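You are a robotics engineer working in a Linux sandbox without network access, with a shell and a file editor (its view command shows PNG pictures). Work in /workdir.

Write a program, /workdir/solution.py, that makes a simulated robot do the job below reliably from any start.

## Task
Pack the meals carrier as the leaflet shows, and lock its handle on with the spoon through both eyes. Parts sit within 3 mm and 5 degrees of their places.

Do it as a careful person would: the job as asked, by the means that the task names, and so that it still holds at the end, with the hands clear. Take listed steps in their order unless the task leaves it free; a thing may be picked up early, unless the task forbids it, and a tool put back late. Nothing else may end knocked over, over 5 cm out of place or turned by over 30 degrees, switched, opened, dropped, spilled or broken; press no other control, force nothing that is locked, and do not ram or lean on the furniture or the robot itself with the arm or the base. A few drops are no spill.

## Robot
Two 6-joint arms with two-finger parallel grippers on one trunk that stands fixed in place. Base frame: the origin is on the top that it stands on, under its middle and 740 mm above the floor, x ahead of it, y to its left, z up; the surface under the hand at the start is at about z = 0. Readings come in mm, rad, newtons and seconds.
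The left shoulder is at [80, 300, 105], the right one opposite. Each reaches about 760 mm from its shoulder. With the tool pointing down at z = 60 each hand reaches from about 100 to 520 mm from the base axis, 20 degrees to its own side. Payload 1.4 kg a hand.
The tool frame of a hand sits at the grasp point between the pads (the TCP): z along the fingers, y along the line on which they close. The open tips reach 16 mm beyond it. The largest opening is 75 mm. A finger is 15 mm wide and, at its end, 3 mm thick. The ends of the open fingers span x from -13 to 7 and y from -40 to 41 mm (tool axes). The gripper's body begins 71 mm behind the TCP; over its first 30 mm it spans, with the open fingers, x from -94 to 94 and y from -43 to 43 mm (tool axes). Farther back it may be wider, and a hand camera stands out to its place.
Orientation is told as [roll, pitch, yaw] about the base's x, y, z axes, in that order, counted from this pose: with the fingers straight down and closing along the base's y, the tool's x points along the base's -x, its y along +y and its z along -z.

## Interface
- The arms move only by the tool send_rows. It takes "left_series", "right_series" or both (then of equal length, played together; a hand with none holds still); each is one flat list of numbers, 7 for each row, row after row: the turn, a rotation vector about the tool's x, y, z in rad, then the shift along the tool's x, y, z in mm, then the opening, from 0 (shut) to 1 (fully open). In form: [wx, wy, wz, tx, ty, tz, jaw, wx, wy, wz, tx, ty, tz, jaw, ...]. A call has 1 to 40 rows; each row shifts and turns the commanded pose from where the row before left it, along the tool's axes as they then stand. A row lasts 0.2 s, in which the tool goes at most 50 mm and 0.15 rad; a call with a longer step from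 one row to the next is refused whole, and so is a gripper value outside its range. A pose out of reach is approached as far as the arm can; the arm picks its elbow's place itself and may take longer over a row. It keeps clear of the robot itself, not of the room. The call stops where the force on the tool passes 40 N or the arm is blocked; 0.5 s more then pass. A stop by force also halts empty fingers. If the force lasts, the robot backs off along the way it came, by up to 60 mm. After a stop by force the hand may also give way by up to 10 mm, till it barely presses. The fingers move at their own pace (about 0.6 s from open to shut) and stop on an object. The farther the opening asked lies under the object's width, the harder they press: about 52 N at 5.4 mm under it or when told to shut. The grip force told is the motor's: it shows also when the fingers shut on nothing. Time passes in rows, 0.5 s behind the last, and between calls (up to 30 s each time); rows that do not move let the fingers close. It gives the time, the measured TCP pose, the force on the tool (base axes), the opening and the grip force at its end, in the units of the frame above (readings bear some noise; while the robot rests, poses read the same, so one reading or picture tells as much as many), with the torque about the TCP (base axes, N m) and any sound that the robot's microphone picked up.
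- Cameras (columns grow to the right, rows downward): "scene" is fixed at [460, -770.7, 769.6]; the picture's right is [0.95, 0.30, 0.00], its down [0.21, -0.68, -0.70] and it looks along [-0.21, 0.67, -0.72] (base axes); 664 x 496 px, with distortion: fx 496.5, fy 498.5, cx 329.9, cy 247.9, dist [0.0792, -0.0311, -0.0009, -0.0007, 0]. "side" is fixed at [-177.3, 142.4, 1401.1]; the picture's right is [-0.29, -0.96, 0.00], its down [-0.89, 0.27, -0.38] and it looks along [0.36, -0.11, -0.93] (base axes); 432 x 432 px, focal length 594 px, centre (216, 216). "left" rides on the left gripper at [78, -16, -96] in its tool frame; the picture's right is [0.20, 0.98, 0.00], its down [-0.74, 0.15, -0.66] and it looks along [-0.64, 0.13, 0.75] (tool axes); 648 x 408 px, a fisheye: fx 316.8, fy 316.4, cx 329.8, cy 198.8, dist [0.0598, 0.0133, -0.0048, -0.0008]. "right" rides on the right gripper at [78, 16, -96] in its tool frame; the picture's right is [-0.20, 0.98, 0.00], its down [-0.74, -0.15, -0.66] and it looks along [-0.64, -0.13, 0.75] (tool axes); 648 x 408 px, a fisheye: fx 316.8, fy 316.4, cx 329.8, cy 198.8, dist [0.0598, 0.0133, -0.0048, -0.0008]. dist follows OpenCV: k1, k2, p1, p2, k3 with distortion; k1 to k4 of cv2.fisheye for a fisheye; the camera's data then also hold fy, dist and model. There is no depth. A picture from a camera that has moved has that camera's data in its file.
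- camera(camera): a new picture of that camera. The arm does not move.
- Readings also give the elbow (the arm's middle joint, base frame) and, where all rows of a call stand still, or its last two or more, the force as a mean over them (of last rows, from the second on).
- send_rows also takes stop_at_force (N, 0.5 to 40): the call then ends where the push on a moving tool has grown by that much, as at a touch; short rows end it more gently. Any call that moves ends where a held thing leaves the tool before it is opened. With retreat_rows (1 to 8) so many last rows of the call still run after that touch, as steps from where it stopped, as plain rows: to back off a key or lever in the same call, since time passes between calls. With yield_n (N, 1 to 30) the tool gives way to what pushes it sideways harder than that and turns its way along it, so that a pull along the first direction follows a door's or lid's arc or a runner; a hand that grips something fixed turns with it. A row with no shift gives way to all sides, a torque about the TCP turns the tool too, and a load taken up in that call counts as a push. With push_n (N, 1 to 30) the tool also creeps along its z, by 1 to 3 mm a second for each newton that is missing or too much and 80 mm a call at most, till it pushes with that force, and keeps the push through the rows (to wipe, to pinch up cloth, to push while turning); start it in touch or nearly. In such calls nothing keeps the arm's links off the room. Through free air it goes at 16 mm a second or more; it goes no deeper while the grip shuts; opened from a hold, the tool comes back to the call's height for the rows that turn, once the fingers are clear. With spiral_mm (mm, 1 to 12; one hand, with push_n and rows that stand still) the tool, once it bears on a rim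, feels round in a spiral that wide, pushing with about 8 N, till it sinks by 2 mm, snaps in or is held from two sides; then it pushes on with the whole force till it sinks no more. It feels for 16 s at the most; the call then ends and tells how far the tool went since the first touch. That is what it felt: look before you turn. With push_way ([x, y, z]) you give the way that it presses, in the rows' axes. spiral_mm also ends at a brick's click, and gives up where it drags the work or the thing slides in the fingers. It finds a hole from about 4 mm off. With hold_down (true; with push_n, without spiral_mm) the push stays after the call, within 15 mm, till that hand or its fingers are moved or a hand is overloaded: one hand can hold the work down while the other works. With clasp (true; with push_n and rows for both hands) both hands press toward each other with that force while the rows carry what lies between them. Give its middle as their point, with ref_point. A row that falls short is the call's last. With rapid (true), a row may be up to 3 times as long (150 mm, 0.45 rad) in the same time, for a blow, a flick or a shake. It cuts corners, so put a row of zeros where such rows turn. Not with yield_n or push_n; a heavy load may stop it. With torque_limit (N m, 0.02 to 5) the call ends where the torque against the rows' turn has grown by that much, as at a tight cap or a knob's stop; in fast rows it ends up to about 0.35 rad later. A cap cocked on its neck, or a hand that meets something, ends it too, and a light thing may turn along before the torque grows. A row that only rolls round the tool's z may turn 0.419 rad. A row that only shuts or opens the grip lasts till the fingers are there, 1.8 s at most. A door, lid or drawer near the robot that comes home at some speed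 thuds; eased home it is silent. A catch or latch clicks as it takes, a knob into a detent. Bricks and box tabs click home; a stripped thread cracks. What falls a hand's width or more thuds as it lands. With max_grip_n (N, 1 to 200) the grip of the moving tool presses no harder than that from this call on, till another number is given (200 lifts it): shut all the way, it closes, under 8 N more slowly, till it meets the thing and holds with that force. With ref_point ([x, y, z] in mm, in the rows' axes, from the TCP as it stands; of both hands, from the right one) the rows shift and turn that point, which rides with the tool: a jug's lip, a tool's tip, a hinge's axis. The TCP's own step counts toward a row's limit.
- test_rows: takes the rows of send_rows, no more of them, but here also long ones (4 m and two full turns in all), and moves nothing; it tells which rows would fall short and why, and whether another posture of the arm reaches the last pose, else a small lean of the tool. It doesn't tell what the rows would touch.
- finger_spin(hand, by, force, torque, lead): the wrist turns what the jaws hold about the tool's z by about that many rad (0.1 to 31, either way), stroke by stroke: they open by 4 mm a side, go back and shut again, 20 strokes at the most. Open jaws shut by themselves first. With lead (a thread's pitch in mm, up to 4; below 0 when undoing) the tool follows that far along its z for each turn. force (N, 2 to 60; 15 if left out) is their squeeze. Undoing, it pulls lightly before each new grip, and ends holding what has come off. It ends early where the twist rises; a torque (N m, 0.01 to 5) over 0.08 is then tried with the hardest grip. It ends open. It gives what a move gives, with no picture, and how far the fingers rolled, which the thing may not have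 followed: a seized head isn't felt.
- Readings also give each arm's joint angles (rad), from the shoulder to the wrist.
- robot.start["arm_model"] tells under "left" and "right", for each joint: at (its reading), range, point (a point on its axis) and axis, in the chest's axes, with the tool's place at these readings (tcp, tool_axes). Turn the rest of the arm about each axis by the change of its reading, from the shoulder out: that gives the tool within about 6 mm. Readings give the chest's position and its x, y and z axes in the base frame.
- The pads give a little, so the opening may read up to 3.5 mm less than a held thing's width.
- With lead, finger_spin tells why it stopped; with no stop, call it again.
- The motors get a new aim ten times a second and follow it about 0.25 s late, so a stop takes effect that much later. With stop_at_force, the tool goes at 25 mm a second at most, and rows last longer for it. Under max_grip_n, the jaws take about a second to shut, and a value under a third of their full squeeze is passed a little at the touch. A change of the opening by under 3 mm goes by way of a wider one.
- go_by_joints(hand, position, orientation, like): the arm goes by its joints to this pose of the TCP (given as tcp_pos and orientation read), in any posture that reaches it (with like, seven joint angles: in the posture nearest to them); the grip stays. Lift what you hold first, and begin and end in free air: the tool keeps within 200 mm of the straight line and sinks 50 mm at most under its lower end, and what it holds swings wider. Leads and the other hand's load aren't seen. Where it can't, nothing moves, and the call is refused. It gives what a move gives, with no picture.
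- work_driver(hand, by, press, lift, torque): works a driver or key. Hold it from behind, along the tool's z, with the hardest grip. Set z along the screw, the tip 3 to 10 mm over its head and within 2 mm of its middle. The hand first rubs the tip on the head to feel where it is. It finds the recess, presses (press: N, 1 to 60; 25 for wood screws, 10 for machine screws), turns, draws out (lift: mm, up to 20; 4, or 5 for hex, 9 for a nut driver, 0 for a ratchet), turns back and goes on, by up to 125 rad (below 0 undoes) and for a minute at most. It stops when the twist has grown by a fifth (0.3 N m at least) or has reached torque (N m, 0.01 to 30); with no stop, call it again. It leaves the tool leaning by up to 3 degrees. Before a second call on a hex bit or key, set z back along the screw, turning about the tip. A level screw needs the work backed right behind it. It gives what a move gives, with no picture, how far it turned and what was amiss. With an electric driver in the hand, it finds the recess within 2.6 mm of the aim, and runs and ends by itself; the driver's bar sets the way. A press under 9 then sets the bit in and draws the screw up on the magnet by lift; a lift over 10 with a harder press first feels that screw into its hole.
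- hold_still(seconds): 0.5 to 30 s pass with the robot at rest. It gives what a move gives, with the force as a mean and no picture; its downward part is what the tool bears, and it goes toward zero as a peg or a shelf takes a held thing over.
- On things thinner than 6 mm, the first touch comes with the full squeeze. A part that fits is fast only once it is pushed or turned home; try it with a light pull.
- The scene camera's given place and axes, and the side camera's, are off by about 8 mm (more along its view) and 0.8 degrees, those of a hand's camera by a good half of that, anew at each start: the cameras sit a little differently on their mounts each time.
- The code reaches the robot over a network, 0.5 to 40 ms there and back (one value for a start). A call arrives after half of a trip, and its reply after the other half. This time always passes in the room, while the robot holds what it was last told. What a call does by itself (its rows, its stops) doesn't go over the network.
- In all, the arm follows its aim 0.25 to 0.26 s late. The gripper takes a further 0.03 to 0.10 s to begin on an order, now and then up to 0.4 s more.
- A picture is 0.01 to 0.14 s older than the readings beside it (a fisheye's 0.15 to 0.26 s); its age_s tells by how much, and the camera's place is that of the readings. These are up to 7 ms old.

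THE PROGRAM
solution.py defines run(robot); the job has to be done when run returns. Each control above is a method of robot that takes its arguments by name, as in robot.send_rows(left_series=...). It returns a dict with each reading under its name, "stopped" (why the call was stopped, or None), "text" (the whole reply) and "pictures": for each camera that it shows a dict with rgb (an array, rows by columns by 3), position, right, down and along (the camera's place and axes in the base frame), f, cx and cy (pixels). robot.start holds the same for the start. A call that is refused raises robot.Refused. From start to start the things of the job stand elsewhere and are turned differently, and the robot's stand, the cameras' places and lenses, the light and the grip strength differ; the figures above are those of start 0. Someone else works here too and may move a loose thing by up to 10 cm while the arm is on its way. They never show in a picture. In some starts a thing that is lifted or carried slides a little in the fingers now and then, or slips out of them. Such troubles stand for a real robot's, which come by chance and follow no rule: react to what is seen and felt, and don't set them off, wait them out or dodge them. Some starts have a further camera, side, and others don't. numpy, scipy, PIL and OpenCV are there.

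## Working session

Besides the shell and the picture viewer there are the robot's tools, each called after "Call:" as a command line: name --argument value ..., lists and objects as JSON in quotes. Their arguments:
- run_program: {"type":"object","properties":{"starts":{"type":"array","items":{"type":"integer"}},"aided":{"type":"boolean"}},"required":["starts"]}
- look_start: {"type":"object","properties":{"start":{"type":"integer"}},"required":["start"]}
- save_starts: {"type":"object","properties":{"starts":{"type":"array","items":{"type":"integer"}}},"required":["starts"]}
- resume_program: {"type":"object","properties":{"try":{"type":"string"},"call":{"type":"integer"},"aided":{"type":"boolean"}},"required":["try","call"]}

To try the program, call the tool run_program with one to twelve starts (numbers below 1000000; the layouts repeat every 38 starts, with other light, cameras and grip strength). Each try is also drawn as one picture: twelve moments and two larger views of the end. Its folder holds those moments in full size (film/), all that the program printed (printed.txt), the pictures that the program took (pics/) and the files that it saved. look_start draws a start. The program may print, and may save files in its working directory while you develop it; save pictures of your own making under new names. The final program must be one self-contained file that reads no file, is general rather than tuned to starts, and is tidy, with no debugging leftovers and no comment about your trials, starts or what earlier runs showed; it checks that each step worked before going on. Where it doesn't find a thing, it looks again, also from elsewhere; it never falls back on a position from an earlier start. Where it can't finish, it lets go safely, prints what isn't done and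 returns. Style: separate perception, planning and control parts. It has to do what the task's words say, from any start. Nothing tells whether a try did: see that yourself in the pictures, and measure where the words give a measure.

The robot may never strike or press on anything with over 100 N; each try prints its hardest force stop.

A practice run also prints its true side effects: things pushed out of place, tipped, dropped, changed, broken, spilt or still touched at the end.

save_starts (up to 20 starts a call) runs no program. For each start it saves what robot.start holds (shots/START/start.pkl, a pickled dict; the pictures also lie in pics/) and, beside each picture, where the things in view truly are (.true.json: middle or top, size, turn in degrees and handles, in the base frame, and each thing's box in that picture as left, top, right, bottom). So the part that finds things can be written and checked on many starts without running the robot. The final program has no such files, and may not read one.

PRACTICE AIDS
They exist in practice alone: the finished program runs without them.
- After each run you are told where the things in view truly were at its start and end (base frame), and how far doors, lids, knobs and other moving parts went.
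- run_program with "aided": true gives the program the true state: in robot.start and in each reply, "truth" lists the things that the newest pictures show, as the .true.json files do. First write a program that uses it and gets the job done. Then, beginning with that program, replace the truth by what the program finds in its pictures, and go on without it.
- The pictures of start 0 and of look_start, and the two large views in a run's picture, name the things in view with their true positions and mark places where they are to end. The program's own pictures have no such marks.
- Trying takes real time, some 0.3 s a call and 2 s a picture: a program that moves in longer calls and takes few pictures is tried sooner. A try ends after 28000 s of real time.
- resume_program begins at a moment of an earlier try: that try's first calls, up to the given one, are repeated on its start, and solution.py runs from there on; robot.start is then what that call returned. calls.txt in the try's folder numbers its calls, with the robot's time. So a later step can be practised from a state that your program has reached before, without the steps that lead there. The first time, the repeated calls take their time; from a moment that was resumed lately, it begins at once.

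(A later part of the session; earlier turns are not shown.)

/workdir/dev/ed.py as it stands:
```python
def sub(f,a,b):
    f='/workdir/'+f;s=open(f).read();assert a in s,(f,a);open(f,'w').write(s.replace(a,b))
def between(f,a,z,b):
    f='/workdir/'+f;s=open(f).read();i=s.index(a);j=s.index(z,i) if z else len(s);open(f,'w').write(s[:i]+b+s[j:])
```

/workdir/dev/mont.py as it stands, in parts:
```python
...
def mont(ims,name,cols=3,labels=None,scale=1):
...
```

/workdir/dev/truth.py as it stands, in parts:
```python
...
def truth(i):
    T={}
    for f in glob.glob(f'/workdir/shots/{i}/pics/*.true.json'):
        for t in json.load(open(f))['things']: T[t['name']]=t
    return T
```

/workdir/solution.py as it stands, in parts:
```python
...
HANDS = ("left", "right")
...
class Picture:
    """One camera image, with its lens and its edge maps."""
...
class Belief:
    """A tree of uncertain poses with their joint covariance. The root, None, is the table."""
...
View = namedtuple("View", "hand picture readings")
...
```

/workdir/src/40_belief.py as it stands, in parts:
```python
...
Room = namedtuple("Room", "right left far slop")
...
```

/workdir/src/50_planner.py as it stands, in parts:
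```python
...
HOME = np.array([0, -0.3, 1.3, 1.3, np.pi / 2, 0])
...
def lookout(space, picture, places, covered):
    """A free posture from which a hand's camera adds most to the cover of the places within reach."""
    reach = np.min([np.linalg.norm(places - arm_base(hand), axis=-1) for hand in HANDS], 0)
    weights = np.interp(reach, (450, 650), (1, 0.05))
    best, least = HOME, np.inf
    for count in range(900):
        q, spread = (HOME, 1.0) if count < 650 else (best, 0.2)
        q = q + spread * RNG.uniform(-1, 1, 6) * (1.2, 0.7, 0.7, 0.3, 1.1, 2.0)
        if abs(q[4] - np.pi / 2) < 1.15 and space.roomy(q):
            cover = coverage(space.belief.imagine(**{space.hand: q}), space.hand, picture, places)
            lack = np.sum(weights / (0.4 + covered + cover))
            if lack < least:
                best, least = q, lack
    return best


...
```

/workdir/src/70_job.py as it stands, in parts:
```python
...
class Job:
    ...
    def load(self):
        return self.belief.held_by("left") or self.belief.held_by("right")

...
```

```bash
                    crew.deliver(self.load, parking_spot(self.belief, self.load))
                for hand in HANDS:
                    crew.go_home(hand)
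                break
        print("Not packed: " + ", ".join(self.to_pack) if self.to_pack else "The carrier is packed and locked.")


def run(robot):
    job = Job(robot)
    try:
        job.work()
    finally:
        job.finish()
E
python - <<'E'
from ed import *
sub('src/10_geometry.py','import copy\n','import contextlib\nimport copy\nimport functools\n')
sub('src/54_layout.py','''def spread_out(''','''def is_free(belief, name, place):
    return name == "spoon" or min(table_gaps(belief, name, place[None, :3, 3]).values()) > ELBOW_ROOM / 2


def spread_out(''')
E
cat > devtools.py <<'E'
import pickle,time
np.set_printoptions(precision=2,suppress=True,linewidth=170)
TRUE={'frame':'carrier frame','rice tin':'boiled rice tin','dal tin':'dal tin','curry tin':'chicken curry tin','empty tin':'empty tin','cup':'pickle cup','lid':'carrier lid','handle':'carrier handle','spoon':'locking spoon','rest':'spoon rest','leaflet':'leaflet'}
def true_pose(t): return pose(rot_z(np.radians(t['yaw'])),(*t['centre'][:2],0))
def true_belief(T):
    b=Belief({h:(HOME,75.) for h in HANDS})
    for n,k in TRUE.items():
        if k in T: b.put(n,true_pose(T[k]),on_table(1))
    if T: b.open_room()
    return b
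import os,traceback,sys,builtins
def ps(T): return '[%.1f %.1f %.1f | %.1f %.1f y%.1f]'%(*T[:3,3],*np.degrees(T[:2,2]),np.degrees(yaw_of(T)))
class DEV:
    truth={};n=0;t=0;log=[];quiet=False;save=False;calls=0;out=None;steps=[];fits=[];sites=[];gates=[];ck=0;moved={};keys=set()
    def note(*a):
        if DEV.out: builtins.print('%4.0f'%DEV.t,*a,file=DEV.out,flush=True)
        elif not DEV.quiet: builtins.print(*a)
    def site(tot,m,c): DEV.sites.append((tot,'tot %.1f %s %s'%(tot,' '.join('%s(%d,%d,%d)'%(n[:5],*T[:2,3],np.degrees(yaw_of(T))) for n,T in m),np.round(c,1))))
    def reply(arm,r):
        DEV.t=r['t'];DEV.log.append((r['t'],arm.hand,arm.aim.copy(),arm.belief.joints[arm.hand].copy(),r[arm.hand+'_force'],r[arm.hand+'_finger_gap'],arm.belief.held_by(arm.hand)))
        ex={k:v for k,v in r.items() if k not in DEV.keys and 'mean' not in k and 'allow a turn' not in k}
        if ex or r['stopped']: print('REPLY t=%.1f'%r['t'],r['stopped'],ex)
    gl=[];lk=''
    def looks(n,t,f): DEV.lk=' t%.2f'%np.mean(t or [0])+(' f%.2f/%d'%(np.median(f),len(f)) if f else '')
    def guess(n,s,g,m):
        DEV.note('  guess',n,'s%.2f (%d,%d) m%.2f%s'%(s,*g[:2,3],m,DEV.lk));DEV.lk=''
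    def found(c):
        b=c.belief;DEV.note('FOUND',' '.join('%s(%d,%d,%d)'%(n[:5],*b.pose(n)[:2,3],np.degrees(yaw_of(b.pose(n))))+('~%.0f'%np.hypot(*(b.pose(n)[:2,3]-DEV.truth[TRUE[n]]['centre'][:2])) if TRUE[n] in DEV.truth else '') for n in b.things),'missing',b.missing)
    def step(arm,miss,way,turn,step,steer,count):
        DEV.steps.append((DEV.t,arm.hand,arm.belief.held_by(arm.hand),miss,way,turn.copy(),step,steer,count,arm.trim.copy(),arm.posture))
        DEV.note('      step',arm.hand[0],int(step),'S' if steer else 'P',way.round(1),'miss',miss.round(1),'turn %.0f'%(1e3*np.linalg.norm(turn)),'trim',arm.trim[:3].round(1))
    def gate(miss,a): DEV.gates.append((miss,a));DEV.note('  gate',miss.round(1),'%.0f'%(a*1e3))
    def errand(n,p):
        if DEV.sites: DEV.note('layout',min(DEV.sites)[1]);DEV.sites=[]
        DEV.note('ERRAND',n,'seat' if p is None else ps(p))
    def fit(b,v,n,f,dist):
        if DEV.quiet: return
        k=getattr(v.picture,'k',-1)
        if not f.count: DEV.note('   #%d %s %s nofit'%(k,v.hand[0],n));return
        d=log_pose(inverse(f.expected)@f.pose);T=b.pose(v.hand+' camera')@f.pose
        rel=ps(inverse(b.pose('frame'))@T) if n!='frame' and 'frame' in b.parent and np.linalg.norm((T-b.pose('frame'))[:2,3])<(200 if n=='spoon' else 105) else 'W'+ps(T)
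        DEV.note('   #%d %s %-9s n%d sup %.2f z%.1f d %.1f/%.1f'%(k,v.hand[0],n,f.count,f.support,f.surprise,np.linalg.norm(d[:3]),np.degrees(np.linalg.norm(d[3:]))),rel,'DIST%.1f'%dist if dist else '')
        DEV.fits.append((k,v.hand,n,b.parent[n],f.count,f.support,f.surprise,d,dist))
        if DEV.save:
            if not hasattr(v.picture,'im'): v.picture.im=cv2.resize(v.picture.rgb,None,fx=2,fy=2,interpolation=cv2.INTER_CUBIC)
            for p,h in zip(v.picture.project(apply(f.pose,f.dbg[0])),f.dbg[-1]): cv2.circle(v.picture.im,tuple(np.rint(p*2+.5).astype(int).tolist()),1,(255,255,0) if h>.5 else (255,0,255),-1)
            cv2.imwrite('v%03d.jpg'%k,v.picture.im[...,::-1],[1,80])
    def seated(p,n):
        t,f=DEV.truth.get(TRUE[n]),DEV.truth.get(TRUE['frame'])
        DEV.note('SEATED',n,'%.2f'%seat_error(p.belief,n),ps(p.belief.local[n]),*(('true',apply(inverse(true_pose(f)),t['centre']).round(1),t.get('tilt'),f['centre'],f['yaw']) if t else ()))
    def checkpoint(j):
        DEV.note('== ck%d call %d'%(DEV.ck,DEV.calls))
        B=dict(j.belief.__dict__,room=tuple(j.belief.room))
        pickle.dump((B,{h:{k:v for k,v in a.__dict__.items() if k not in('robot','belief')} for h,a in j.crew.arms.items()},{k:v for k,v in j.__dict__.items() if k not in('crew','belief')},DEV.calls,DEV.n,DEV.ck,DEV.truth,DEV.keys,RNG.bit_generator.state),open('ck%d.pkl'%DEV.ck,'wb'));DEV.ck+=1
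class Spy:
    def __init__(s,r): s.r=r;s.start=r.start;s.Refused=r.Refused
    def __getattr__(s,k):
        def f(**a):
            DEV.calls+=1;o=getattr(s.r,k)(**a)
            for t in o.get('truth') or []: DEV.truth[t['name']]=t
            if k=='camera': DEV.pic=o['pictures'][a['camera']]
            return o
        return f
_snap=Crew.snap
def snap(s,h):
    v=_snap(s,h);v.picture.k=DEV.n
    pickle.dump(dict(hand=h,pic={k:x for k,x in DEV.pic.items() if k!='rgb'},png=cv2.imencode('.jpg',DEV.pic['rgb'],[1,97])[1],readings=v.readings,belief=dict(s.belief.__dict__,room=tuple(s.belief.room),covariance=s.belief.covariance.astype(np.float32)),truth=DEV.truth,t=DEV.t,call=DEV.calls),open('s%03d.pkl'%DEV.n,'wb'));DEV.n+=1
    return v
Crew.snap=snap
def restore(robot,path):
    B,A,J,DEV.calls,DEV.n,DEV.ck,DEV.truth,DEV.keys,RNG.bit_generator.state=pickle.load(open(path,'rb'))
    robot.start=pickle.load(open('/workdir/shots/0/start.pkl','rb'));j=Job(robot);j.belief.__dict__.update(B,room=Room(*B['room']));j.__dict__.update(J)
    for h in HANDS: j.crew.arms[h].__dict__.update(A[h])
    return j
_run=run
def print(*a,**k):
    builtins.print(*a,**k)
    if DEV.out: DEV.note('!!',*a)
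def run(robot):
    DEV.keys=set(robot.start)|{'stopped','text','truth','pictures'};DEV.out=open('trace.txt','w');DEV.save=True
    for t in robot.start.get('truth') or []: DEV.truth[t['name']]=t
    t0=time.time()
    try: _run(Spy(robot))
    except Exception: print('EXC',[(f.name,f.lineno) for f in traceback.extract_tb(sys.exc_info()[2])],repr(sys.exc_info()[1]));DEV.note(traceback.format_exc())
    pickle.dump((DEV.log,DEV.steps,DEV.fits,DEV.gates),open('log.pkl','wb'));print('END t=%.0f real %.0f cpu %.0f pics %d calls %d'%(DEV.t,time.time()-t0,time.process_time(),DEV.n,DEV.calls))
E
cat > t.py <<'E'
from lib import *
S=pickle.load(open('../shots/0/start.pkl','rb'));P=Picture(S['pictures']['left'])
worst=[]
for i in range(38):
    S=pickle.load(open('../shots/%d/start.pkl'%i,'rb'));b=Belief(read_arms(S));tb=true_belief(truth(i));tb.track(b.readings)
    for h in HANDS:
        W=Space(b,h).way_up();sp=Space(tb,h);G=np.array([sp.gaps(q)[4:] for q in W])
        worst.append((G.min().round(),G[0].min().round(),i,h,(sp.obstacles+[['other'],['self']])[G.min(0).argmin()][0]))
print(sorted(worst)[:6],W[-1],len(W))
b=Belief({h:(HOME,75.) for h in HANDS});pl=grid(TABLE_CORNERS,22,25);cov=sum(coverage(b,h,P,pl) for h in HANDS);print(Space(b,'left').gaps(HOME))
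for k,h in enumerate(HANDS*8):
    t=time.time();q=lookout(Space(b,h),P,pl,cov);t1=time.time();n=len(Space(b,h).path(q));b.track({h:(q,75.)});cov=cov+coverage(b,h,P,pl);print(h,q,'%.1f %.1f'%(t1-t,time.time()-t1),n)
    if k in(9,15): print('\n'.join(''.join('%2d '%v for v in r) for r in (cov[28::-3,::-2]*10)))
E
python t.py
```

```text
[(np.float64(5.0), np.float64(5.0), 33, 'left', 'frame'), (np.float64(16.0), np.float64(16.0), 16, 'left', 'frame'), (np.float64(27.0), np.float64(27.0), 22, 'left', 'handle'), (np.float64(33.0), np.float64(33.0), 15, 'left', 'handle'), (np.float64(34.0), np.float64(34.0), 19, 'left', 'handle'), (np.float64(37.0), np.float64(37.0), 1, 'left', 'handle')] [0.01 0.31 0.85 1.44 1.57 0.01] 21
[ 88.52 667.5   67.5  199.15  20.   440.    81.74]
left [ 0.72 -0.12  1.11  1.45  0.83  1.31] 1.5 0.0 18
right [ 0.84 -0.39  1.54  1.39  1.3   0.65] 1.2 0.0 22
left [ 0.15 -0.37  1.06  1.45  1.86  1.44] 1.5 0.0 15
right [ 0.31 -0.61  1.61  1.34  2.14  1.57] 1.9 0.0 14
left [-0.37 -0.92  1.95  1.14  0.48  1.98] 1.5 0.0 18
right [ 1.26 -0.11  1.32  1.39  1.73 -1.9 ] 1.2 0.0 35
left [-0.8  -0.84  1.66  1.35  1.06  1.94] 1.1 0.0 11
right [ 0.27 -0.06  1.28  0.99  0.49  1.9 ] 1.7 0.0 38
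left [0.19 0.02 1.3  1.17 0.51 1.91] 1.5 0.0 25
right [-0.15  0.02  1.2   1.43  1.22  1.41] 1.5 0.0 11
 9 10 11 11 12 13 14 15 14 12 10 10  8  6  7  9 11  9  8  6  7  6 13 13 14 14 13 12 12 15 17 14 12 11 
 5  6  9 13 14 14 12 12 13 14 11 11 12 15 15 13 13 10 12  8  7  7 15 15 17 19 20 18 16 17 16 15 13 13 
 7  7  9 12 13 13 13 13 14 15 15 15 19 19 20 20 28 23 22 17 15 14 22 24 25 23 22 20 21 18 15 12 14 15 
 5  5 10 13 15 16 16 16 18 19 20 20 21 22 22 22 29 25 15 15 16 18 29 29 25 21 17 16 17 16 16 16 12  8 
 6  7 10 15 16 18 20 21 22 19 18 19 20 19 19 19 21 18 12 13 20 28 33 31 28 18 14 18 16 15 13 12  9  6 
 8  9 11 16 17 19 21 21 17 19 20 22 22 22 18 16 12  7  7  7 13 29 34 33 32 19 19 19 17 15 14 12  9  5 
 9 10 13 16 17 19 21 18 17 16 13 17 23 25 23 23 17 18 19 24 28 37 39 35 26 27 24 19 17 16 14 13 11  6 
 6  7 13 14 15 17 16 12  8  8  9 12 17 27 30 27 19 13 13 22 26 33 40 27 23 21 25 23 17 16 14 12 10  6 
 5  5  8  9  9  9  7  4  1  0  0  0  3 17 28 23 17 18 24 27 30 33 27 10  2  0  3  9 13 13 12 10  9  6 
 4  5  8  8  8  5  2  0  0  0  0  0  0  9 25 25 19  7  3  7 22 25 25  5  0  0  0  2  5 12 12  8  8  7 
left [ 0.89 -0.1   1.2   1.15  1.78 -1.96] 1.7 0.0 39
right [ 0.48  0.13  1.08  1.28  1.27 -1.93] 1.3 0.0 34
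left [-0.18 -0.27  1.44  1.45  1.5   1.36] 1.4 0.0 34
right [-0.33 -0.6   1.31  1.37  1.47  1.25] 2.2 0.0 32
left [0.31 0.43 0.66 1.41 0.5  1.76] 1.3 0.0 18
right [ 0.67  0.02  1.    1.45  1.37 -1.75] 1.4 0.0 30
12 13 14 15 16 17 19 23 24 24 21 14 12  9  7  9 11  9 11  8  8  8 17 17 18 18 16 17 23 25 26 22 20 19 
11 12 16 19 20 19 19 21 24 26 25 19 18 19 20 15 13 11 19 17 19 19 26 25 26 28 28 28 27 28 26 24 22 21 
11 12 16 20 22 23 24 25 27 29 30 25 28 28 26 26 35 32 37 31 28 27 34 34 35 32 31 33 34 29 26 22 23 23 
10 11 17 21 24 25 27 29 31 34 36 32 30 32 39 41 45 42 34 31 28 29 40 40 36 30 30 30 30 28 27 26 21 16 
12 13 18 23 26 28 31 34 36 34 36 38 29 30 36 38 41 39 30 25 29 33 38 43 38 31 30 33 30 27 25 22 19 14 
12 12 14 19 21 23 25 26 25 35 38 41 34 30 27 32 28 24 25 23 24 35 34 43 43 37 36 34 31 28 26 23 19 14 
12 13 16 20 21 23 26 23 25 32 31 36 39 25 24 32 29 26 33 41 46 43 42 45 36 40 40 35 32 29 26 24 21 15 
 8 10 16 18 19 21 21 18 22 23 25 29 26 29 34 36 22 20 24 43 47 40 46 36 33 30 33 35 32 29 26 23 20 14 
 8  8 11 12 13 13 11 14 13  8  2  0  3 18 34 37 24 28 37 44 42 39 32 14  3  0  4 12 19 25 24 21 17 13 
 7  8 11 12 12  8 10  7  5  0  0  0  0 11 31 38 28  8  5 12 30 30 30  6  0  0  0  2  5 15 22 19 15 13 
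```

```bash
cd /workdir/dev && python - <<'E'
from ed import *
sub('src/50_planner.py','for count in range(900):','for count in range(2000):')
sub('src/50_planner.py','count < 650','count < 1500')
E
cat > lib.py <<'E'
import glob,pickle,time,sys
for f in sorted(glob.glob('/workdir/src/*.py'))+['/workdir/dev/mont.py','/workdir/dev/truth.py','/workdir/dev/devtools.py']: exec(compile(open(f).read(),f,'exec'))
np.set_printoptions(precision=2,suppress=True,linewidth=170)
def load_views(r,ks=range(12)):
    S=[pickle.load(open(r+'/s%03d.pkl'%k,'rb')) for k in ks]
    for s in S:
        if 'png' in s: s['pic']['rgb']=cv2.imdecode(s['png'],1)
    return [View(s['hand'],Picture(s['pic']),s['readings']) for s in S],S
def belief_of(s):
    b=Belief(s['readings']);b.__dict__.update(s['belief']);b.room=Room(*b.room);b.covariance=b.covariance.astype(float);return b
def ck(r,k):
    B=pickle.load(open(r+'/ck%d.pkl'%k,'rb'))[0];b=Belief({h:(HOME,75.) for h in HANDS});b.__dict__.update(B,room=Room(*B['room']));return b
def rundir(n,s): return glob.glob('/workdir/runs/%03d_start%d'%(n,s))[0]
E
cd .. && python build.py dev && python -m pyflakes solution.py 2>&1 | head
```

```text
dev 2251 lines
python3.13: No module named pyflakes
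```

Call:
run_program --starts '[38,44]' --aided true

```text
start 38: the program ran to its end; ended at 1091 s after 834 calls; force stops 0; side effects: none; picture: runs/015_start38/film.png
truly, at the start (base frame, mm): carrier frame middle [371.0, -35.0, 110.0], turned 102.0 degrees; boiled rice tin middle [214.0, 61.0, 24.0], turned -127.0 degrees; dal tin middle [121.0, -113.0, 24.0], turned -22.0 degrees; chicken curry tin middle [224.0, 294.0, 24.0], turned -15.0 degrees; empty tin middle [338.0, -280.0, 24.0], turned -126.0 degrees; pickle cup middle [319.0, -446.0, 14.0], turned 176.0 degrees; carrier lid middle [549.0, 278.0, 12.0], turned 17.0 degrees; carrier handle middle [403.0, 197.0, 30.0], turned 65.0 degrees; locking spoon middle [459.0, -272.0, 24.0], turned -86.0 degrees; spoon rest middle [459.0, -270.0, 12.0], turned -86.0 degrees; leaflet middle [630.0, -40.0, 133.0], turned -90.0 degrees
truly, at the end (base frame, mm): carrier frame middle [363.0, 9.0, 110.0], turned 66.0 degrees; boiled rice tin middle [363.0, 9.0, 29.0], turned 147.0 degrees; dal tin middle [363.0, 10.0, 71.0], turned -76.0 degrees; chicken curry tin middle [363.0, 8.0, 113.0], turned -118.0 degrees; empty tin middle [364.0, 9.0, 155.0], turned -82.0 degrees; pickle cup middle [364.0, 9.0, 149.0], turned -97.0 degrees; carrier lid middle [364.0, 9.0, 185.0], turned -11.0 degrees; carrier handle middle [361.0, 9.0, 227.0], turned 66.0 degrees; locking spoon middle [354.0, -8.0, 201.0], turned -113.0 degrees; spoon rest middle [459.0, -270.0, 12.0], turned -86.0 degrees
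REPLY t=149.0 stopped in row 2 (left hand): the held thing left the tool; the commanded pose is now the measured one {'stopped in row 2 (left hand)': 'the held thing left the tool; the commanded pose is now the measured one'}
Setback: the left arm stopped: stopped in row 2 (left hand): the held thing left the tool; the commanded pose is now the measured one
Setback: the left hand does not come into line
Setback: the fingers did not close on the spoon
Setback: the fingers did not close on the spoon
The carrier is packed and locked.
END t=1091 real 1385 cpu 301 pics 171 calls 834

start 44: the program ran to its end; ended at 1700 s after 1405 calls; force stops 0; side effects: none; picture: runs/015_start44/film.png
truly, at the start (base frame, mm): carrier frame middle [281.0, 85.0, 110.0], turned -106.0 degrees; boiled rice tin middle [250.0, 287.0, 24.0], turned 31.0 degrees; dal tin middle [309.0, -114.0, 24.0], turned -84.0 degrees; chicken curry tin middle [313.0, 464.0, 24.0], turned -58.0 degrees; empty tin middle [164.0, -129.0, 24.0], turned -86.0 degrees; pickle cup middle [558.0, -233.0, 14.0], turned 118.0 degrees; carrier lid middle [530.0, 460.0, 12.0], turned 93.0 degrees; carrier handle middle [443.0, 48.0, 30.0], turned -90.0 degrees; locking spoon middle [443.0, -221.0, 24.0], turned -86.0 degrees; spoon rest middle [443.0, -219.0, 12.0], turned -86.0 degrees; leaflet middle [649.0, 143.0, 133.0], turned -95.0 degrees; dough roll middle [170.0, -640.0, 37.0], turned -90.0 degrees; steel saucer middle [170.0, -640.0, 6.0], turned -90.0 degrees
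truly, at the end (base frame, mm): carrier frame middle [282.0, 86.0, 110.0], turned -106.0 degrees; boiled rice tin middle [283.0, 84.0, 29.0], turned -34.0 degrees; dal tin middle [282.0, 85.0, 71.0], turned -40.0 degrees; chicken curry tin middle [283.0, 84.0, 113.0], turned -152.0 degrees; empty tin middle [283.0, 84.0, 155.0], turned -71.0 degrees; carrier lid middle [282.0, 84.0, 185.0], turned 58.0 degrees; carrier handle middle [281.0, 87.0, 227.0], turned -106.0 degrees; locking spoon middle [443.0, -218.0, 24.0], turned -85.0 degrees; spoon rest middle [443.0, -219.0, 12.0], turned -86.0 degrees; leaflet middle [649.0, 143.0, 133.0], turned -95.0 degrees
Setback: the curry tin does not sit right
Setback: the cup does not sit right
Setback: the cup does not show where it should be
Setback: the cup does not show where it should be
Setback: the right hand does not come into line
Setback: the right hand does not come into line
Setback: the right hand does not come into line
Setback: the right hand does not come into line
Setback: the right hand does not come into line
Setback: the right hand does not come into line
Setback: the right hand does not come into line
Setback: the right hand does not come into line
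Setback: the right hand does not come into line
Setback: something is in the way of the right hand
Not packed: spoon
END t=1700 real 2248 cpu 330 pics 311 calls 1405
```

```bash
cd /workdir/runs; grep -v "step \|   #\|guess" 015_start38/trace.txt | cut -c1-220 | awk '/ gate /{printf "%s ", substr($0,13); g=1; next} {if(g) print ""; g=0; print}'
```

```text
   0 == ck0 call 0
  88 FOUND frame(369,-34,101)~1 rice (212,61,0)~1 dal t(119,-112,0)~2 curry(222,295,0)~2 empty(335,-280,0)~2 cup(317,-447,0)~3 lid(548,278,0)~1 handl(402,197,64)~1 spoon(457,-273,-85)~2 rest(458,-270,94)~1 leafl(628,-40,
  88 layout tot 6.7 frame(360,10,65) [0.5 1.1 1.1 1.1 0.1 3.  0.6 0.5 1.9]
  88 ERRAND frame [360.0 10.0 0.0 | 0.0 0.0 y66.0]
[-0.2  0.5 -1.2] 3 
 140 left grip 2.8
 149 !! REPLY t=149.0 stopped in row 2 (left hand): the held thing left the tool; the commanded pose is now the measured one {'stopped in row 2 (left hand)': 'the held thing left the tool; the commanded pose is now the m
 149 !! Setback: the left arm stopped: stopped in row 2 (left hand): the held thing left the tool; the commanded pose is now the measured one
 149 == ck1 call 51
 172 FOUND frame(364,15,99)~3 rice (212,61,0)~1 dal t(119,-112,0)~2 curry(222,295,0)~2 empty(335,-280,0)~2 cup(316,-447,0)~3 lid(548,278,0)~1 handl(402,197,64)~1 spoon(457,-273,-85)~2 rest(458,-270,94)~1 leafl(628,-40,-8
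 172 layout tot 6.7 frame(360,10,65) [0.3 1.1 1.1 1.1 0.1 3.  0.6 0.5 1.9]
 172 ERRAND frame [360.0 10.0 0.0 | 0.0 0.0 y66.0]
[ 0.4  1.1 -0.1] 7 
 215 left grip 2.8
 224 cost 0.0
[-0.4  1.1 -0.7] 5 
 248 held [361.5 9.1 0.5 | -0.3 0.3 y65.8]
 262 == ck2 call 122
 262 layout tot 5.4  [1.1 1.2 1.1 0.1 3.  0.6 0.5 1.9]
 262 ERRAND rice tin seat
[ 0.   0.1 -1.2] 2 
 299 right grip 3.9
 308 cost 0.3
[ 3.1 -0.5 -3.7] 83 [-0.7 -0.2 -0.2] 4 [ 0.4 -0.6 -0.4] 2 
 352 held [-0.4 -0.6 5.3 | -0.1 0.2 y-149.9]
 377 SEATED rice tin 0.27 [-0.4 -0.7 4.9 | -0.0 0.1 y-149.7] true [-0.9 -0.4 29. ] 0 [363.0, 9.0, 110.0] 66.0
 377 == ck3 call 206
 377 ERRAND dal tin seat
[-0.3  0.8  0. ] 5 
 400 right grip 3.8
 409 cost 0.6
[-1.5  0.6 -0.2] 9 [-2.7 -0.7 -2.5] 37 [-0.4  0.7  0.7] 14 
 448 held [0.6 0.0 47.3 | -0.1 0.2 y-119.9]
 468 SEATED dal tin 0.23 [0.4 0.2 47.0 | 0.1 -0.1 y-119.9] true [ 0.9  0.4 71. ] 0 [363.0, 9.0, 110.0] 66.0
 468 == ck4 call 284
 468 ERRAND curry tin seat
[ 0.4 -0.2 -0.3] 7 
 493 left grip 2.8
 502 cost 0.3
[-1.5  1.4 -0.7] 8 [0.2 0.7 0.1] 7 
 537 held [-0.7 -0.4 89.9 | 0.1 0.4 y-170.0]
 558 SEATED curry tin 0.43 [-0.7 -0.8 89.2 | -0.0 -0.0 y-169.9] true [ -0.9  -0.4 113. ] 0 [363.0, 9.0, 110.0] 66.0
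 558 == ck5 call 357
 558 ERRAND empty tin seat
[0.1 0.2 0.3] 5 
 580 right grip 3.4
 589 cost 0.0
[0.2 1.4 0.1] 2 [-0.4 -0.6 -0.3] 1 [-0.8 -0.  -1.5] 10 
 628 held [0.2 -1.2 131.5 | 0.2 -0.1 y-20.1]
 648 SEATED empty tin 0.18 [0.0 -0.7 130.9 | 0.2 -0.3 y-20.0] true [  0.   0. 155.] 0 [363.0, 9.0, 110.0] 66.0
 648 == ck6 call 435
 648 ERRAND cup seat
[-0.5 -0.   0.5] 5 
 672 right grip 46.2
 681 cost 2.7
[1.1 0.4 1.6] 4 [ 1.6  0.4 -0.1] 6 [ 1.2 -0.4  0.7] 6 [-0.4  0.3 -0.4] 9 
 723 held [1.1 -0.8 136.5 | -0.8 -0.8 y20.1]
 739 SEATED cup 0.31 [0.8 -1.1 136.2 | -0.4 -0.4 y20.0] true [  0.4  -0.9 150. ] 0 [363.0, 9.0, 110.0] 66.0
 739 == ck7 call 517
 739 ERRAND lid seat
[ 0.7 -0.1 -0.1] 5 
 763 left grip 36.7
 772 cost 0.3
[-1.6  0.7  0.7] 85 [0.4 0.5 0.2] 69 [-0.2  0.8 -0.1] 64 [ 0.5 -0.5  0.2] 67 [-0.6  0.2 -0.1] 68 
 811 !! Setback: the left hand does not come into line
 811 == ck8 call 582
 814 ERRAND lid seat
 814 cost 0.3
[-0.4  1.  -1.4] 6 [-0.8  0.2 -0.5] 8 [-0.3 -0.4  0.1] 10 
 849 held [-0.0 -1.8 173.4 | 0.0 -0.1 y-89.8]
 862 SEATED lid 0.38 [0.1 -1.3 173.5 | 0.1 0.1 y-89.8] true [  0.4  -0.9 185. ] 0 [363.0, 9.0, 110.0] 66.0
 862 == ck9 call 630
 862 ERRAND handle seat
[ 0.5 -0.1 -0.4] 10 
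 884 left grip 14.0
 893 cost 0.0
[-0.4  0.9  0.9] 6 [-0.2 -0.6 -1.2] 16 
 915 held [-0.4 0.8 198.2 | -0.2 -0.4 y0.0]
 924 SEATED handle 0.58 [-1.0 1.3 197.6 | 0.1 -0.0 y0.1] true [ -0.8   1.8 227. ] 0 [363.0, 9.0, 110.0] 66.0
 924 == ck10 call 686
 924 ERRAND spoon seat
[ 0.1 -0.6 -1. ] 3 
 946 right grip 6.2
 947 !! Setback: the fingers did not close on the spoon
 947 == ck11 call 703
 955 ERRAND spoon seat
[-0.5 -0.3 -0.1] 6 
 969 right grip 6.2
 970 !! Setback: the fingers did not close on the spoon
 970 == ck12 call 723
 978 ERRAND spoon seat
[-0.6  1.4  1.1] 5 [0.4 0.5 1.5] 10 
 998 right grip 25.8
1007 cost 0.1
[-2.4  0.5 -0.2] 8 [ 0.5 -0.8 -1.1] 17 [-0.  -0.9 -1.2] 27 [-0.1  0.6 -1.6] 10 [ 0.1  0.3 -0.1] 18 
1062 held [-20.8 -0.7 178.6 | 0.3 -1.3 y-179.8]
1083 SEATED spoon 0.41 [-19.3 -0.8 178.1 | 0.1 1.0 y-179.7] true [-19.2   1.3 201. ] 0 [363.0, 9.0, 110.0] 66.0
1091 !! The carrier is packed and locked.
1091 !! END t=1091 real 1385 cpu 301 pics 171 calls 834
```

```bash
cd /workdir/runs; grep -v "step \|   #\|guess" 015_start44/trace.txt | cut -c1-220 | awk '/ gate /{printf "%s ", substr($0,13); g=1; next} {if(g) print ""; g=0; print}' | head -85
```

```text
   0 == ck0 call 0
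  99 FOUND frame(281,84,73)~0 rice (250,287,0)~1 dal t(308,-114,0)~1 curry(313,464,0)~0 empty(163,-129,0)~1 cup(558,-234,0)~1 lid(529,460,0)~1 handl(443,47,89)~1 spoon(443,-222,-85)~2 rest(443,-220,94)~1 leafl(649,142,-9
  99 layout tot 5.4  [1.4 0.5 1.1 0.1 3.2 0.6 1.4 1.1]
  99 ERRAND rice tin seat
[-0.2 -0.  -0.9] 6 
 151 left grip 3.8
 160 cost 0.6
[-1.1  0.8 -0.6] 10 [-0.   0.3 -0.6] 8 
 199 held [-1.2 -1.6 5.2 | 0.1 0.1 y-140.4]
 224 SEATED rice tin 0.61 [-1.0 -1.5 5.1 | -0.1 -0.1 y-140.4] true [ 0.4  2.2 29. ] 0 [281.0, 85.0, 110.0] -106.0
 224 == ck1 call 104
 224 ERRAND dal tin seat
[-0.5 -0.2 -0.3] 4 
 249 right grip 3.8
 258 cost 0.6
[-0.8  2.9  2.5] 5 [-0.5  0.4  3.2] 3 [-0.  -0.1  1. ] 1 [-0.7 -0.2 -0.8] 6 [-0.4 -0.2  0. ] 5 
 310 held [0.2 -1.1 47.1 | -0.0 -0.1 y-29.8]
 331 SEATED dal tin 0.18 [-0.2 -1.1 46.8 | -0.1 -0.2 y-29.8] true [-0.3  1.  71. ] 0 [281.0, 85.0, 110.0] -106.0
 331 == ck2 call 197
 331 ERRAND curry tin seat
[-0.   0.9 -0.6] 7 
 356 left grip 3.1
 365 cost 0.3
[-0.6  1.  -0.2] 2 [0.9 0.4 0.2] 3 [ 0.3 -0.6  1.4] 6 
 405 held [-1.5 -2.5 89.9 | 0.3 0.6 y-170.0]
 426 SEATED curry tin 0.79 [-1.2 -2.5 89.2 | -0.1 -0.1 y-170.1] true [  1.4   2.5 113. ] 0 [281.0, 85.0, 110.0] -106.0
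 426 !! Setback: the curry tin does not sit right
 426 == ck3 call 277
 443 SEATED curry tin 0.70 [-1.3 -2.2 89.2 | 0.1 -0.0 y-170.1] true [  1.4   2.5 113. ] 0 [281.0, 85.0, 110.0] -106.0
 443 == ck4 call 284
 443 ERRAND empty tin seat
[-0.7 -0.3 -0.3] 5 
 467 left grip 2.6
 476 cost 0.1
[-0.5  0.3 -0.3] 11 [ 0.4  0.2 -0.3] 6 
 509 held [-0.6 -1.6 131.6 | 0.1 0.4 y-60.2]
 530 SEATED empty tin 0.11 [-0.9 -1.4 131.1 | -0.0 -0.3 y-60.2] true [  0.7   1.2 155. ] 0 [281.0, 85.0, 110.0] -106.0
 530 == ck5 call 355
 530 ERRAND cup seat
[-0.1 -1.4  0.8] 8 
 553 right grip 46.3
 562 cost 2.4
[ 1.9  0.6 -1.6] 13 [0.1 0.7 0.7] 8 
 594 held [1.1 0.9 136.4 | 0.0 -0.2 y-9.7]
 610 SEATED cup 0.85 [1.4 1.0 136.4 | -0.4 -0.7 y-9.6] true [ -1.9  -0.6 150. ] 0 [281.0, 85.0, 110.0] -106.0
 610 !! Setback: the cup does not sit right
 610 == ck6 call 424
 629 SEATED cup 0.91 [1.4 1.2 136.7 | -0.1 -0.1 y-9.6] true [ -1.9  -0.6 150. ] 0 [281.0, 85.0, 110.0] -106.0
 629 ERRAND cup seat
 647 !! Setback: the cup does not show where it should be
 647 == ck7 call 446
 675 SEATED cup 1.02 [1.4 1.5 136.8 | -0.2 -0.5 y-9.6] true [ -1.9  -0.6 150. ] 0 [281.0, 85.0, 110.0] -106.0
 675 ERRAND cup seat
 693 !! Setback: the cup does not show where it should be
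 693 == ck8 call 476
 724 SEATED cup 0.80 [1.2 0.9 136.7 | -0.1 -0.1 y-9.6] true [ -1.9  -0.6 150. ] 0 [281.0, 85.0, 110.0] -106.0
 724 == ck9 call 491
 724 ERRAND lid seat
[-0.4  0.7 -0.3] 3 
 745 left grip 36.5
 753 cost 0.3
[-0.1  0.1 -0.2] 5 [-0.1  0.3  0.2] 6 
 781 held [-0.9 -1.0 173.6 | 0.1 0.4 y-109.6]
 794 SEATED lid 0.51 [-1.4 -1.2 173.4 | 0.0 -0.0 y-109.9] true [  0.7   1.2 185. ] 0 [281.0, 85.0, 110.0] -106.0
 794 == ck10 call 552
 794 ERRAND handle seat
[-0.1 -0.3  0.7] 8 
 814 right grip 13.9
 823 cost 0.3
[ 0.8  0.4 -0.6] 5 [0.4 0.3 0.8] 8 
 847 held [1.3 0.0 197.4 | 0.1 0.2 y0.1]
 856 SEATED handle 0.68 [1.5 1.3 197.6 | 0.0 -0.1 y-0.2] true [ -1.9  -0.6 227. ] 0 [281.0, 85.0, 110.0] -106.0
 856 == ck11 call 609
 856 ERRAND spoon seat
[ 0.2 -0.4 -0.5] 4 
 878 right grip 26.6
 886 cost 0.1
[-0.5 -0.3 -1.6] 4 [-1.4  2.  -1.1] 14 [ 0.1 -0.6 -2.4] 7 [-0.2 -0.  -0.8] 12 [0.2 1.1 2.2] 24 [-1.5  1.5  2.4] 9 [-1.   0.   2.5] 14 [-2.2 -2.9 -2.3] 24 [-1.5  1.  -1.4] 11 
 957 !! Setback: the right hand does not come into line
 957 == ck12 call 707
 972 ERRAND spoon seat
 972 cost 0.1
[-0.1 -0.3 -1.4] 15 [-4.   0.9 -4.1] 23 [ 0.1  1.  -3.2] 7 [-0.6  0.6 -3.2] 14 [-0.3  1.5  1.4] 16 
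1012 !! Setback: the right hand does not come into line
1012 == ck13 call 759
```

```bash
cd /workdir/runs; awk '$1>=893 && $1<=958' 015_start44/trace.txt | cut -c1-150; echo; awk '$1>=186 && $1<=200' 015_start44/trace.txt | cut -c1-150
```

```text
 895    #126 r spoon     n69 sup 0.91 z1.1 d 0.7/0.5 [-184.7 1.4 178.2 | 0.3 -0.6 y-179.7] 
 895    #126 r frame     n98 sup 0.93 z0.7 d 1.2/0.1 W[282.2 84.8 0.7 | -0.1 0.0 y73.9] 
 895    #127 l spoon     n48 sup 0.98 z1.0 d 1.2/0.4 [-185.3 2.7 176.9 | 0.3 -0.4 y-179.7] 
 895    #127 l frame     n205 sup 0.77 z1.0 d 0.4/0.1 W[281.2 84.3 0.2 | -0.0 0.1 y73.9] 
 896       step r 14 S [ 1.  -0.1  0. ] miss [1.  0.5 2. ] turn 7 trim [0. 0. 0.]
 897       step r 14 S [ 0.3  1.  -0. ] miss [ 0.3 -0.   1.6] turn 10 trim [0.8 0.4 1.6]
 898       step r 4 S [ 0.3  1.  -0. ] miss [ 0.6  0.2 -2.3] turn 6 trim [1.  0.4 1.4]
 899       step r 4 S [ 0.3  1.  -0. ] miss [ 0.5  0.3 -1.9] turn 10 trim [ 1.5  0.5 -0.4]
 900       step r 4 S [ 0.3  1.  -0. ] miss [0.4 0.3 0.7] turn 7 trim [ 1.9  0.7 -1.9]
 900    #128 r spoon     n69 sup 0.81 z0.7 d 0.4/0.5 [-168.4 -0.3 178.4 | 0.0 -0.2 y-179.9] 
 900    #128 r frame     n100 sup 0.91 z0.4 d 0.5/0.0 W[280.9 85.1 -0.1 | 0.0 0.0 y74.0] 
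 900    #129 l spoon     n55 sup 0.98 z0.8 d 0.2/0.4 [-168.6 -0.5 178.3 | 0.0 0.2 y-179.9] 
 900    #129 l frame     n202 sup 0.79 z0.8 d 0.2/0.1 W[281.3 84.8 0.1 | -0.0 0.1 y74.0] 
 900   gate [-0.5 -0.3 -1.6] 4
 902       step r 14 S [-0.3 -0.9  0.1] miss [-4.2 -1.4 -1.5] turn 13 trim [ 2.2  0.9 -1.3]
 902       step r 4 S [ 0.3  1.  -0. ] miss [-0.5  0.6  0. ] turn 8 trim [-0.3 -0.4 -1.6]
 903       step r 4 S [ 0.3  1.  -0. ] miss [ 2.4 -0.2  4.3] turn 9 trim [-0.7  0.1 -1.5]
 904       step r 4 S [ 0.3  1.  -0. ] miss [ 0.2 -0.4 -0.7] turn 8 trim [ 1.2 -0.1  1.9]
 905       step r 4 S [ 0.3  1.  -0. ] miss [1.8 1.  0.6] turn 10 trim [ 1.4 -0.4  1.3]
 905    #130 r spoon     n70 sup 0.77 z0.9 d 0.5/0.5 [-169.6 1.3 180.0 | 0.3 -0.7 y-179.5] 
 905    #130 r frame     n108 sup 0.87 z0.7 d 0.7/0.2 W[281.9 84.9 0.2 | -0.2 0.0 y74.0] 
 905    #131 l spoon     n55 sup 0.98 z0.9 d 0.3/0.4 [-169.6 1.2 179.6 | 0.5 -0.5 y-179.4] 
 905    #131 l frame     n203 sup 0.76 z0.8 d 0.2/0.1 W[281.3 85.0 0.1 | -0.0 0.1 y74.0] 
 905   gate [-1.4  2.  -1.1] 14
 907       step r 14 S [-0.2 -1.   0. ] miss [-1.4 -1.6 -1.8] turn 6 trim [2.8 0.4 1.8]
 908       step r 4 S [ 0.3  1.  -0. ] miss [ 0.3  1.3 -0. ] turn 9 trim [ 1.7 -0.9  0.4]
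 909       step r 4 S [ 0.3  1.  -0. ] miss [-0.3 -0.  -0. ] turn 1 trim [ 1.2  0.3 -0.4]
 910       step r 4 S [ 0.3  1.  -0. ] miss [0.4 0.7 1.1] turn 2 trim [ 1.   0.3 -0.4]
 910       step r 4 S [ 0.3  1.  -0. ] miss [-1.3  0.7  1.1] turn 4 trim [1.3 0.8 0.5]
 910    #132 r spoon     n69 sup 0.87 z0.9 d 0.5/0.5 [-168.5 -1.1 178.2 | 0.3 -0.4 y179.6] 
 910    #132 r frame     n99 sup 0.88 z1.4 d 1.9/0.1 W[282.8 84.5 1.0 | -0.1 -0.1 y73.9] 
 910    #133 l spoon     n56 sup 0.97 z1.5 d 0.8/0.4 [-167.6 -0.3 178.0 | 0.3 -0.1 y179.7] 
 910    #133 l frame     n202 sup 0.79 z0.9 d 0.5/0.1 W[281.3 85.0 0.1 | 0.0 0.1 y74.1] 
 910   gate [ 0.1 -0.6 -2.4] 7
 912       step r 14 S [-0.2 -1.   0.1] miss [-1.6 -1.  -0.6] turn 6 trim [0.2 1.3 1.4]
 913       step r 4 S [ 0.3  1.  -0. ] miss [ 1.3 -0.1 -0.4] turn 3 trim [-1.1  0.5  0.9]
 914       step r 4 S [ 0.3  1.  -0. ] miss [1.6 0.9 0.9] turn 5 trim [-0.1  0.4  0.6]
 915       step r 4 S [ 0.3  1.  -0. ] miss [1.4 0.4 1.8] turn 9 trim [1.2 1.2 1.3]
 916       step r 4 S [ 0.3  1.  -0. ] miss [-0.1 -0.   0.9] turn 10 trim [2.3 1.5 2.8]
 916    #134 r spoon     n69 sup 0.83 z0.9 d 0.4/0.6 [-168.2 0.1 179.8 | 0.6 -0.7 y-179.8] 
 916    #134 r frame     n102 sup 0.91 z0.9 d 0.8/0.2 W[281.3 85.0 -0.8 | 0.0 0.1 y74.0] 
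 916    #135 l spoon     n56 sup 0.99 z1.1 d 0.4/0.4 [-168.8 -0.3 180.1 | 0.6 -0.3 y-179.7] 
 916    #135 l frame     n201 sup 0.79 z0.6 d 0.2/0.0 W[281.3 85.2 0.1 | -0.0 0.0 y74.0] 
 916   gate [-0.2 -0.  -0.8] 12
 918       step r 10 P [ 0.3  1.  -0. ] miss [-0.4  0.3 -1.3] turn 9 trim [2.2 1.5 3.5]
 919       step r 10 P [ 0.3  1.  -0. ] miss [-0.5  0.3 -1.8] turn 4 trim [2.2 1.5 3.5]
 920       step r 10 P [ 0.3  1.  -0. ] miss [-0.3  0.8  0.4] turn 9 trim [2.2 1.5 3.5]
 926       step r 14 S [0.3 1.  0. ] miss [-0.7  0.4 -0.2] turn 7 trim [2.2 1.5 3.5]
 928       step r 14 S [0.3 1.  0. ] miss [ 0.2 -0.1 -1. ] turn 4 trim [1.7 1.8 3.3]
 929       step r 14 S [0.3 1.  0. ] miss [-0.3 -0.5 -0.8] turn 3 trim [1.8 1.7 2.5]
 930       step r 14 S [0.3 1.  0. ] miss [-1.7 -0.1 -1.2] turn 3 trim [1.6 1.3 1.8]
 931       step r 14 S [0.3 1.  0. ] miss [ 0.3 -0.5 -0.2] turn 2 trim [0.3 1.2 0.9]
 932       step r 14 S [0.3 1.  0. ] miss [ 0.1 -0.2 -0.5] turn 4 trim [0.5 0.8 0.7]
 934       step r 14 S [0.3 1.  0. ] miss [ 0.1  1.1 -0. ] turn 4 trim [0.6 0.6 0.3]
 934       step r 4 S [0.3 1.  0. ] miss [-0.2 -1.  -0.8] turn 7 trim [0.7 1.5 0.3]
 935       step r 4 S [0.3 1.  0. ] miss [ 0.1  0.6 -1. ] turn 7 trim [ 0.5  0.7 -0.3]
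 936       step r 4 S [0.3 1.  0. ] miss [ 0.1  0.1 -0.9] turn 10 trim [ 0.6  1.2 -1.1]
 936    #136 r spoon     n48 sup 0.70 z2.0 d 0.9/1.0 [-50.4 -0.1 180.6 | -1.4 0.3 y-179.7] 
 936    #136 r frame     n128 sup 0.90 z0.4 d 0.9/0.1 W[281.3 85.9 0.6 | -0.0 -0.1 y74.0] 
 936    #137 l spoon     n32 sup 0.55 z2.4 d 1.1/0.7 [-49.8 0.1 179.7 | -1.1 0.1 y-179.1] 
 936    #137 l frame     n96 sup 0.81 z2.0 d 1.3/0.2 W[281.3 84.9 0.6 | -0.0 0.0 y74.1] 
 936   gate [0.2 1.1 2.2] 24
 938       step r 14 S [-0.2 -1.  -0.1] miss [-0.9 -4.1 -1.6] turn 14 trim [ 0.7  1.3 -1.9]
 939       step r 4 S [ 0.3  1.  -0. ] miss [ 0.1 -1.  -1.1] turn 12 trim [-0.3 -1.9 -1.1]
 940       step r 4 S [ 0.3  1.  -0. ] miss [-0.   0.9 -0.1] turn 7 trim [-0.4 -2.6 -0.2]
 941       step r 4 S [ 0.3  1.  -0. ] miss [-0.6  2.1 -0.1] turn 7 trim [-0.5 -1.9 -0.3]
 942       step r 4 S [ 0.3  1.  -0. ] miss [0.8 1.7 0.6] turn 9 trim [-0.9 -0.2 -0.4]
 942    #138 r spoon     n49 sup 0.66 z2.0 d 1.6/1.1 [-52.1 1.2 181.4 | -0.6 -0.3 y-179.9] 
 942    #138 r frame     n137 sup 0.90 z0.7 d 0.3/0.2 W[280.6 85.5 -0.2 | -0.1 0.1 y74.3] 
 942    #139 l spoon     n30 sup 0.52 z1.7 d 0.4/0.3 [-52.4 1.2 181.4 | -0.5 -0.2 y-179.7] 
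 942    #139 l frame     n109 sup 0.78 z2.2 d 1.0/0.2 W[280.9 85.2 0.4 | 0.0 0.0 y74.3] 
 942   gate [-1.5  1.5  2.4] 9
 944       step r 14 S [-0.2 -1.  -0.2] miss [-1.2 -5.9 -2. ] turn 3 trim [-0.3  1.1  0.1]
 944       step r 4 S [ 0.3  1.  -0. ] miss [-0.3 -1.4 -1.6] turn 3 trim [-1.2 -3.6 -1.5]
 945       step r 4 S [ 0.3  1.  -0. ] miss [ 1.2  2.  -1.2] turn 2 trim [-1.5 -4.7 -2.8]
 946       step r 4 S [ 0.3  1.  -0. ] miss [ 0.7  1.  -0.6] turn 4 trim [-0.5 -3.1 -3.8]
 946    #140 r spoon     n48 sup 0.66 z1.2 d 0.8/0.6 [-51.5 0.0 180.6 | -0.8 -0.2 y-179.9] 
 946    #140 r frame     n130 sup 0.91 z1.0 d 0.3/0.2 W[280.7 85.2 -0.2 | -0.1 0.1 y74.3] 
 946    #141 l spoon     n30 sup 0.46 z1.1 d 0.4/0.2 [-51.3 0.3 180.7 | -0.7 -0.2 y-179.8] 
 946    #141 l frame     n109 sup 0.84 z0.9 d 0.2/0.1 W[280.7 85.5 0.2 | 0.0 -0.0 y74.2] 
 946   gate [-1.   0.   2.5] 14
 948       step r 14 S [-0.3 -0.9 -0.2] miss [-1.5 -3.9 -2.4] turn 12 trim [ 0.1 -2.3 -4.3]
 949       step r 4 S [ 0.3  1.  -0. ] miss [ 0.1 -1.  -1.7] turn 10 trim [-1.1 -5.4 -4.3]
 950       step r 4 S [ 0.3  1.  -0. ] miss [-0.1  1.  -0.6] turn 3 trim [-1.4 -6.1 -4.1]
 951       step r 4 S [ 0.3  1.  -0. ] miss [0.1 1.5 0.1] turn 4 trim [-1.5 -5.3 -4.6]
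 952       step r 4 S [ 0.3  1.  -0. ] miss [-0.3  2.3  1. ] turn 7 trim [-1.4 -4.1 -4.6]
 952    #142 r spoon     n48 sup 0.72 z3.0 d 0.8/1.3 [-53.5 -1.1 179.1 | 0.7 -0.7 y178.8] 
 952    #142 r frame     n127 sup 0.91 z0.7 d 0.3/0.1 W[280.9 85.3 0.0 | -0.1 0.0 y74.2] 
 952    #143 l spoon     n30 sup 0.52 z1.8 d 0.8/0.3 [-53.4 -0.5 178.9 | 0.7 -0.7 y179.1] 
 952    #143 l frame     n109 sup 0.82 z1.8 d 0.8/0.1 W[280.6 85.6 0.1 | 0.0 -0.0 y74.2] 
 952   gate [-2.2 -2.9 -2.3] 24
 953       step r 14 S [-0.4 -0.9  0.1] miss [-2.1 -1.5  1.6] turn 15 trim [-1.6 -2.2 -3.8]
 954       step r 4 S [ 0.3  1.  -0. ] miss [0.5 1.2 1.6] turn 8 trim [-1.4 -4.  -3.7]
 955       step r 4 S [ 0.3  1.  -0. ] miss [1.  2.1 2.3] turn 11 trim [-1.  -3.  -2.4]
 956       step r 4 S [ 0.3  1.  -0. ] miss [0.2 1.  2.3] turn 17 trim [-0.2 -1.3 -0.6]
 957       step r 4 S [ 0.3  1.  -0. ] miss [0.7 0.8 2. ] turn 10 trim [-0.6 -0.4 -1.2]
 957    #144 r spoon     n58 sup 0.66 z1.3 d 0.6/0.4 [-52.2 0.1 179.4 | 0.3 0.1 y-179.5] 
 957    #144 r frame     n135 sup 0.88 z0.6 d 0.8/0.1 W[280.7 86.3 0.4 | -0.1 -0.1 y74.2] 
 957    #145 l spoon     n32 sup 0.49 z0.2 d 0.1/0.0 [-52.8 0.1 179.0 | 0.3 0.1 y-179.5] 
 957    #145 l frame     n108 sup 0.81 z0.6 d 0.3/0.1 W[280.6 85.6 0.1 | 0.0 -0.0 y74.1] 
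 957   gate [-1.5  1.  -1.4] 11
 957 !! Setback: the right hand does not come into line
 957 == ck12 call 707

 186       step l 10 P [ 1.  -0.3  0. ] miss [-0.1 -0.1 -0.5] turn 2 trim [ 0.9 -2.1  2. ]
 187       step l 10 P [ 1.  -0.3  0. ] miss [ 0.2  0.6 -0.9] turn 2 trim [ 0.9 -2.1  2. ]
 188       step l 10 P [ 1.  -0.3  0. ] miss [ 1.  -0.1 -0.2] turn 1 trim [ 0.9 -2.1  2. ]
 190       step l 14 S [-0. -0. -1.] miss [-1.9  2.6 -4.8] turn 11 trim [ 0.9 -2.1  2. ]
 191       step l 14 S [-0. -0. -1.] miss [ 0.4  0.6 -0.6] turn 7 trim [-0.4 -0.2 -1.8]
 192       step l 14 S [-0. -0. -1.] miss [-0.5  0.1 -0.4] turn 5 trim [-0.1  0.3 -2.3]
 194       step l 14 S [-0. -0. -1.] miss [-0.5  0.1  0.6] turn 4 trim [-0.5  0.4 -2.6]
 195       step l 4 S [-0.  0. -1.] miss [ 0.6 -0.5  0.3] turn 5 trim [-0.9  0.4 -2.1]
 196       step l 4 S [-0.  0. -1.] miss [ 0.1  0.3 -0.4] turn 6 trim [-0.4  0.1 -1.9]
 196       step l 4 S [-0.  0. -1.] miss [ 0.1 -0.6  0.6] turn 5 trim [-0.3  0.3 -2.2]
 197       step l 4 S [-0.  0. -1.] miss [ 0.3  0.2 -0.6] turn 6 trim [-0.3 -0.2 -1.7]
 197    #19 l rice tin  n116 sup 0.84 z0.3 d 0.1/0.1 [-0.4 0.2 13.6 | 0.2 -0.0 y-140.3] 
 197    #19 l frame     n103 sup 0.89 z1.4 d 1.3/0.3 W[281.5 85.2 1.2 | -0.2 0.3 y73.9] 
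 197    #20 r rice tin  n104 sup 0.81 z0.5 d 0.4/0.1 [-0.2 0.1 12.5 | -0.1 -0.2 y-140.4] 
 197    #20 r frame     n101 sup 0.80 z0.5 d 0.2/0.1 W[281.1 85.8 -0.0 | 0.0 0.0 y74.0] 
 197   gate [-0.   0.3 -0.6] 8
 199       step l 10 P [-0. -0. -1.] miss [-1.3  1.6 -1.6] turn 7 trim [-0.  -0.  -2.1]
 199    #21 l rice tin  n116 sup 0.84 z0.2 d 0.1/0.1 [-1.2 -1.8 5.1 | 0.1 0.1 y-140.4] 
 199    #21 l frame     n97 sup 0.87 z0.5 d 0.3/0.1 W[281.5 85.8 -0.0 | -0.1 0.0 y73.9] 
 199    #22 r rice tin  n125 sup 0.80 z0.6 d 0.2/0.1 [-1.2 -1.4 5.3 | 0.1 0.2 y-140.3] 
 199    #22 r frame     n88 sup 0.78 z0.7 d 0.2/0.1 W[281.2 85.8 0.0 | 0.0 0.0 y74.0] 
 199 held [-1.2 -1.6 5.2 | 0.1 0.1 y-140.4]
```

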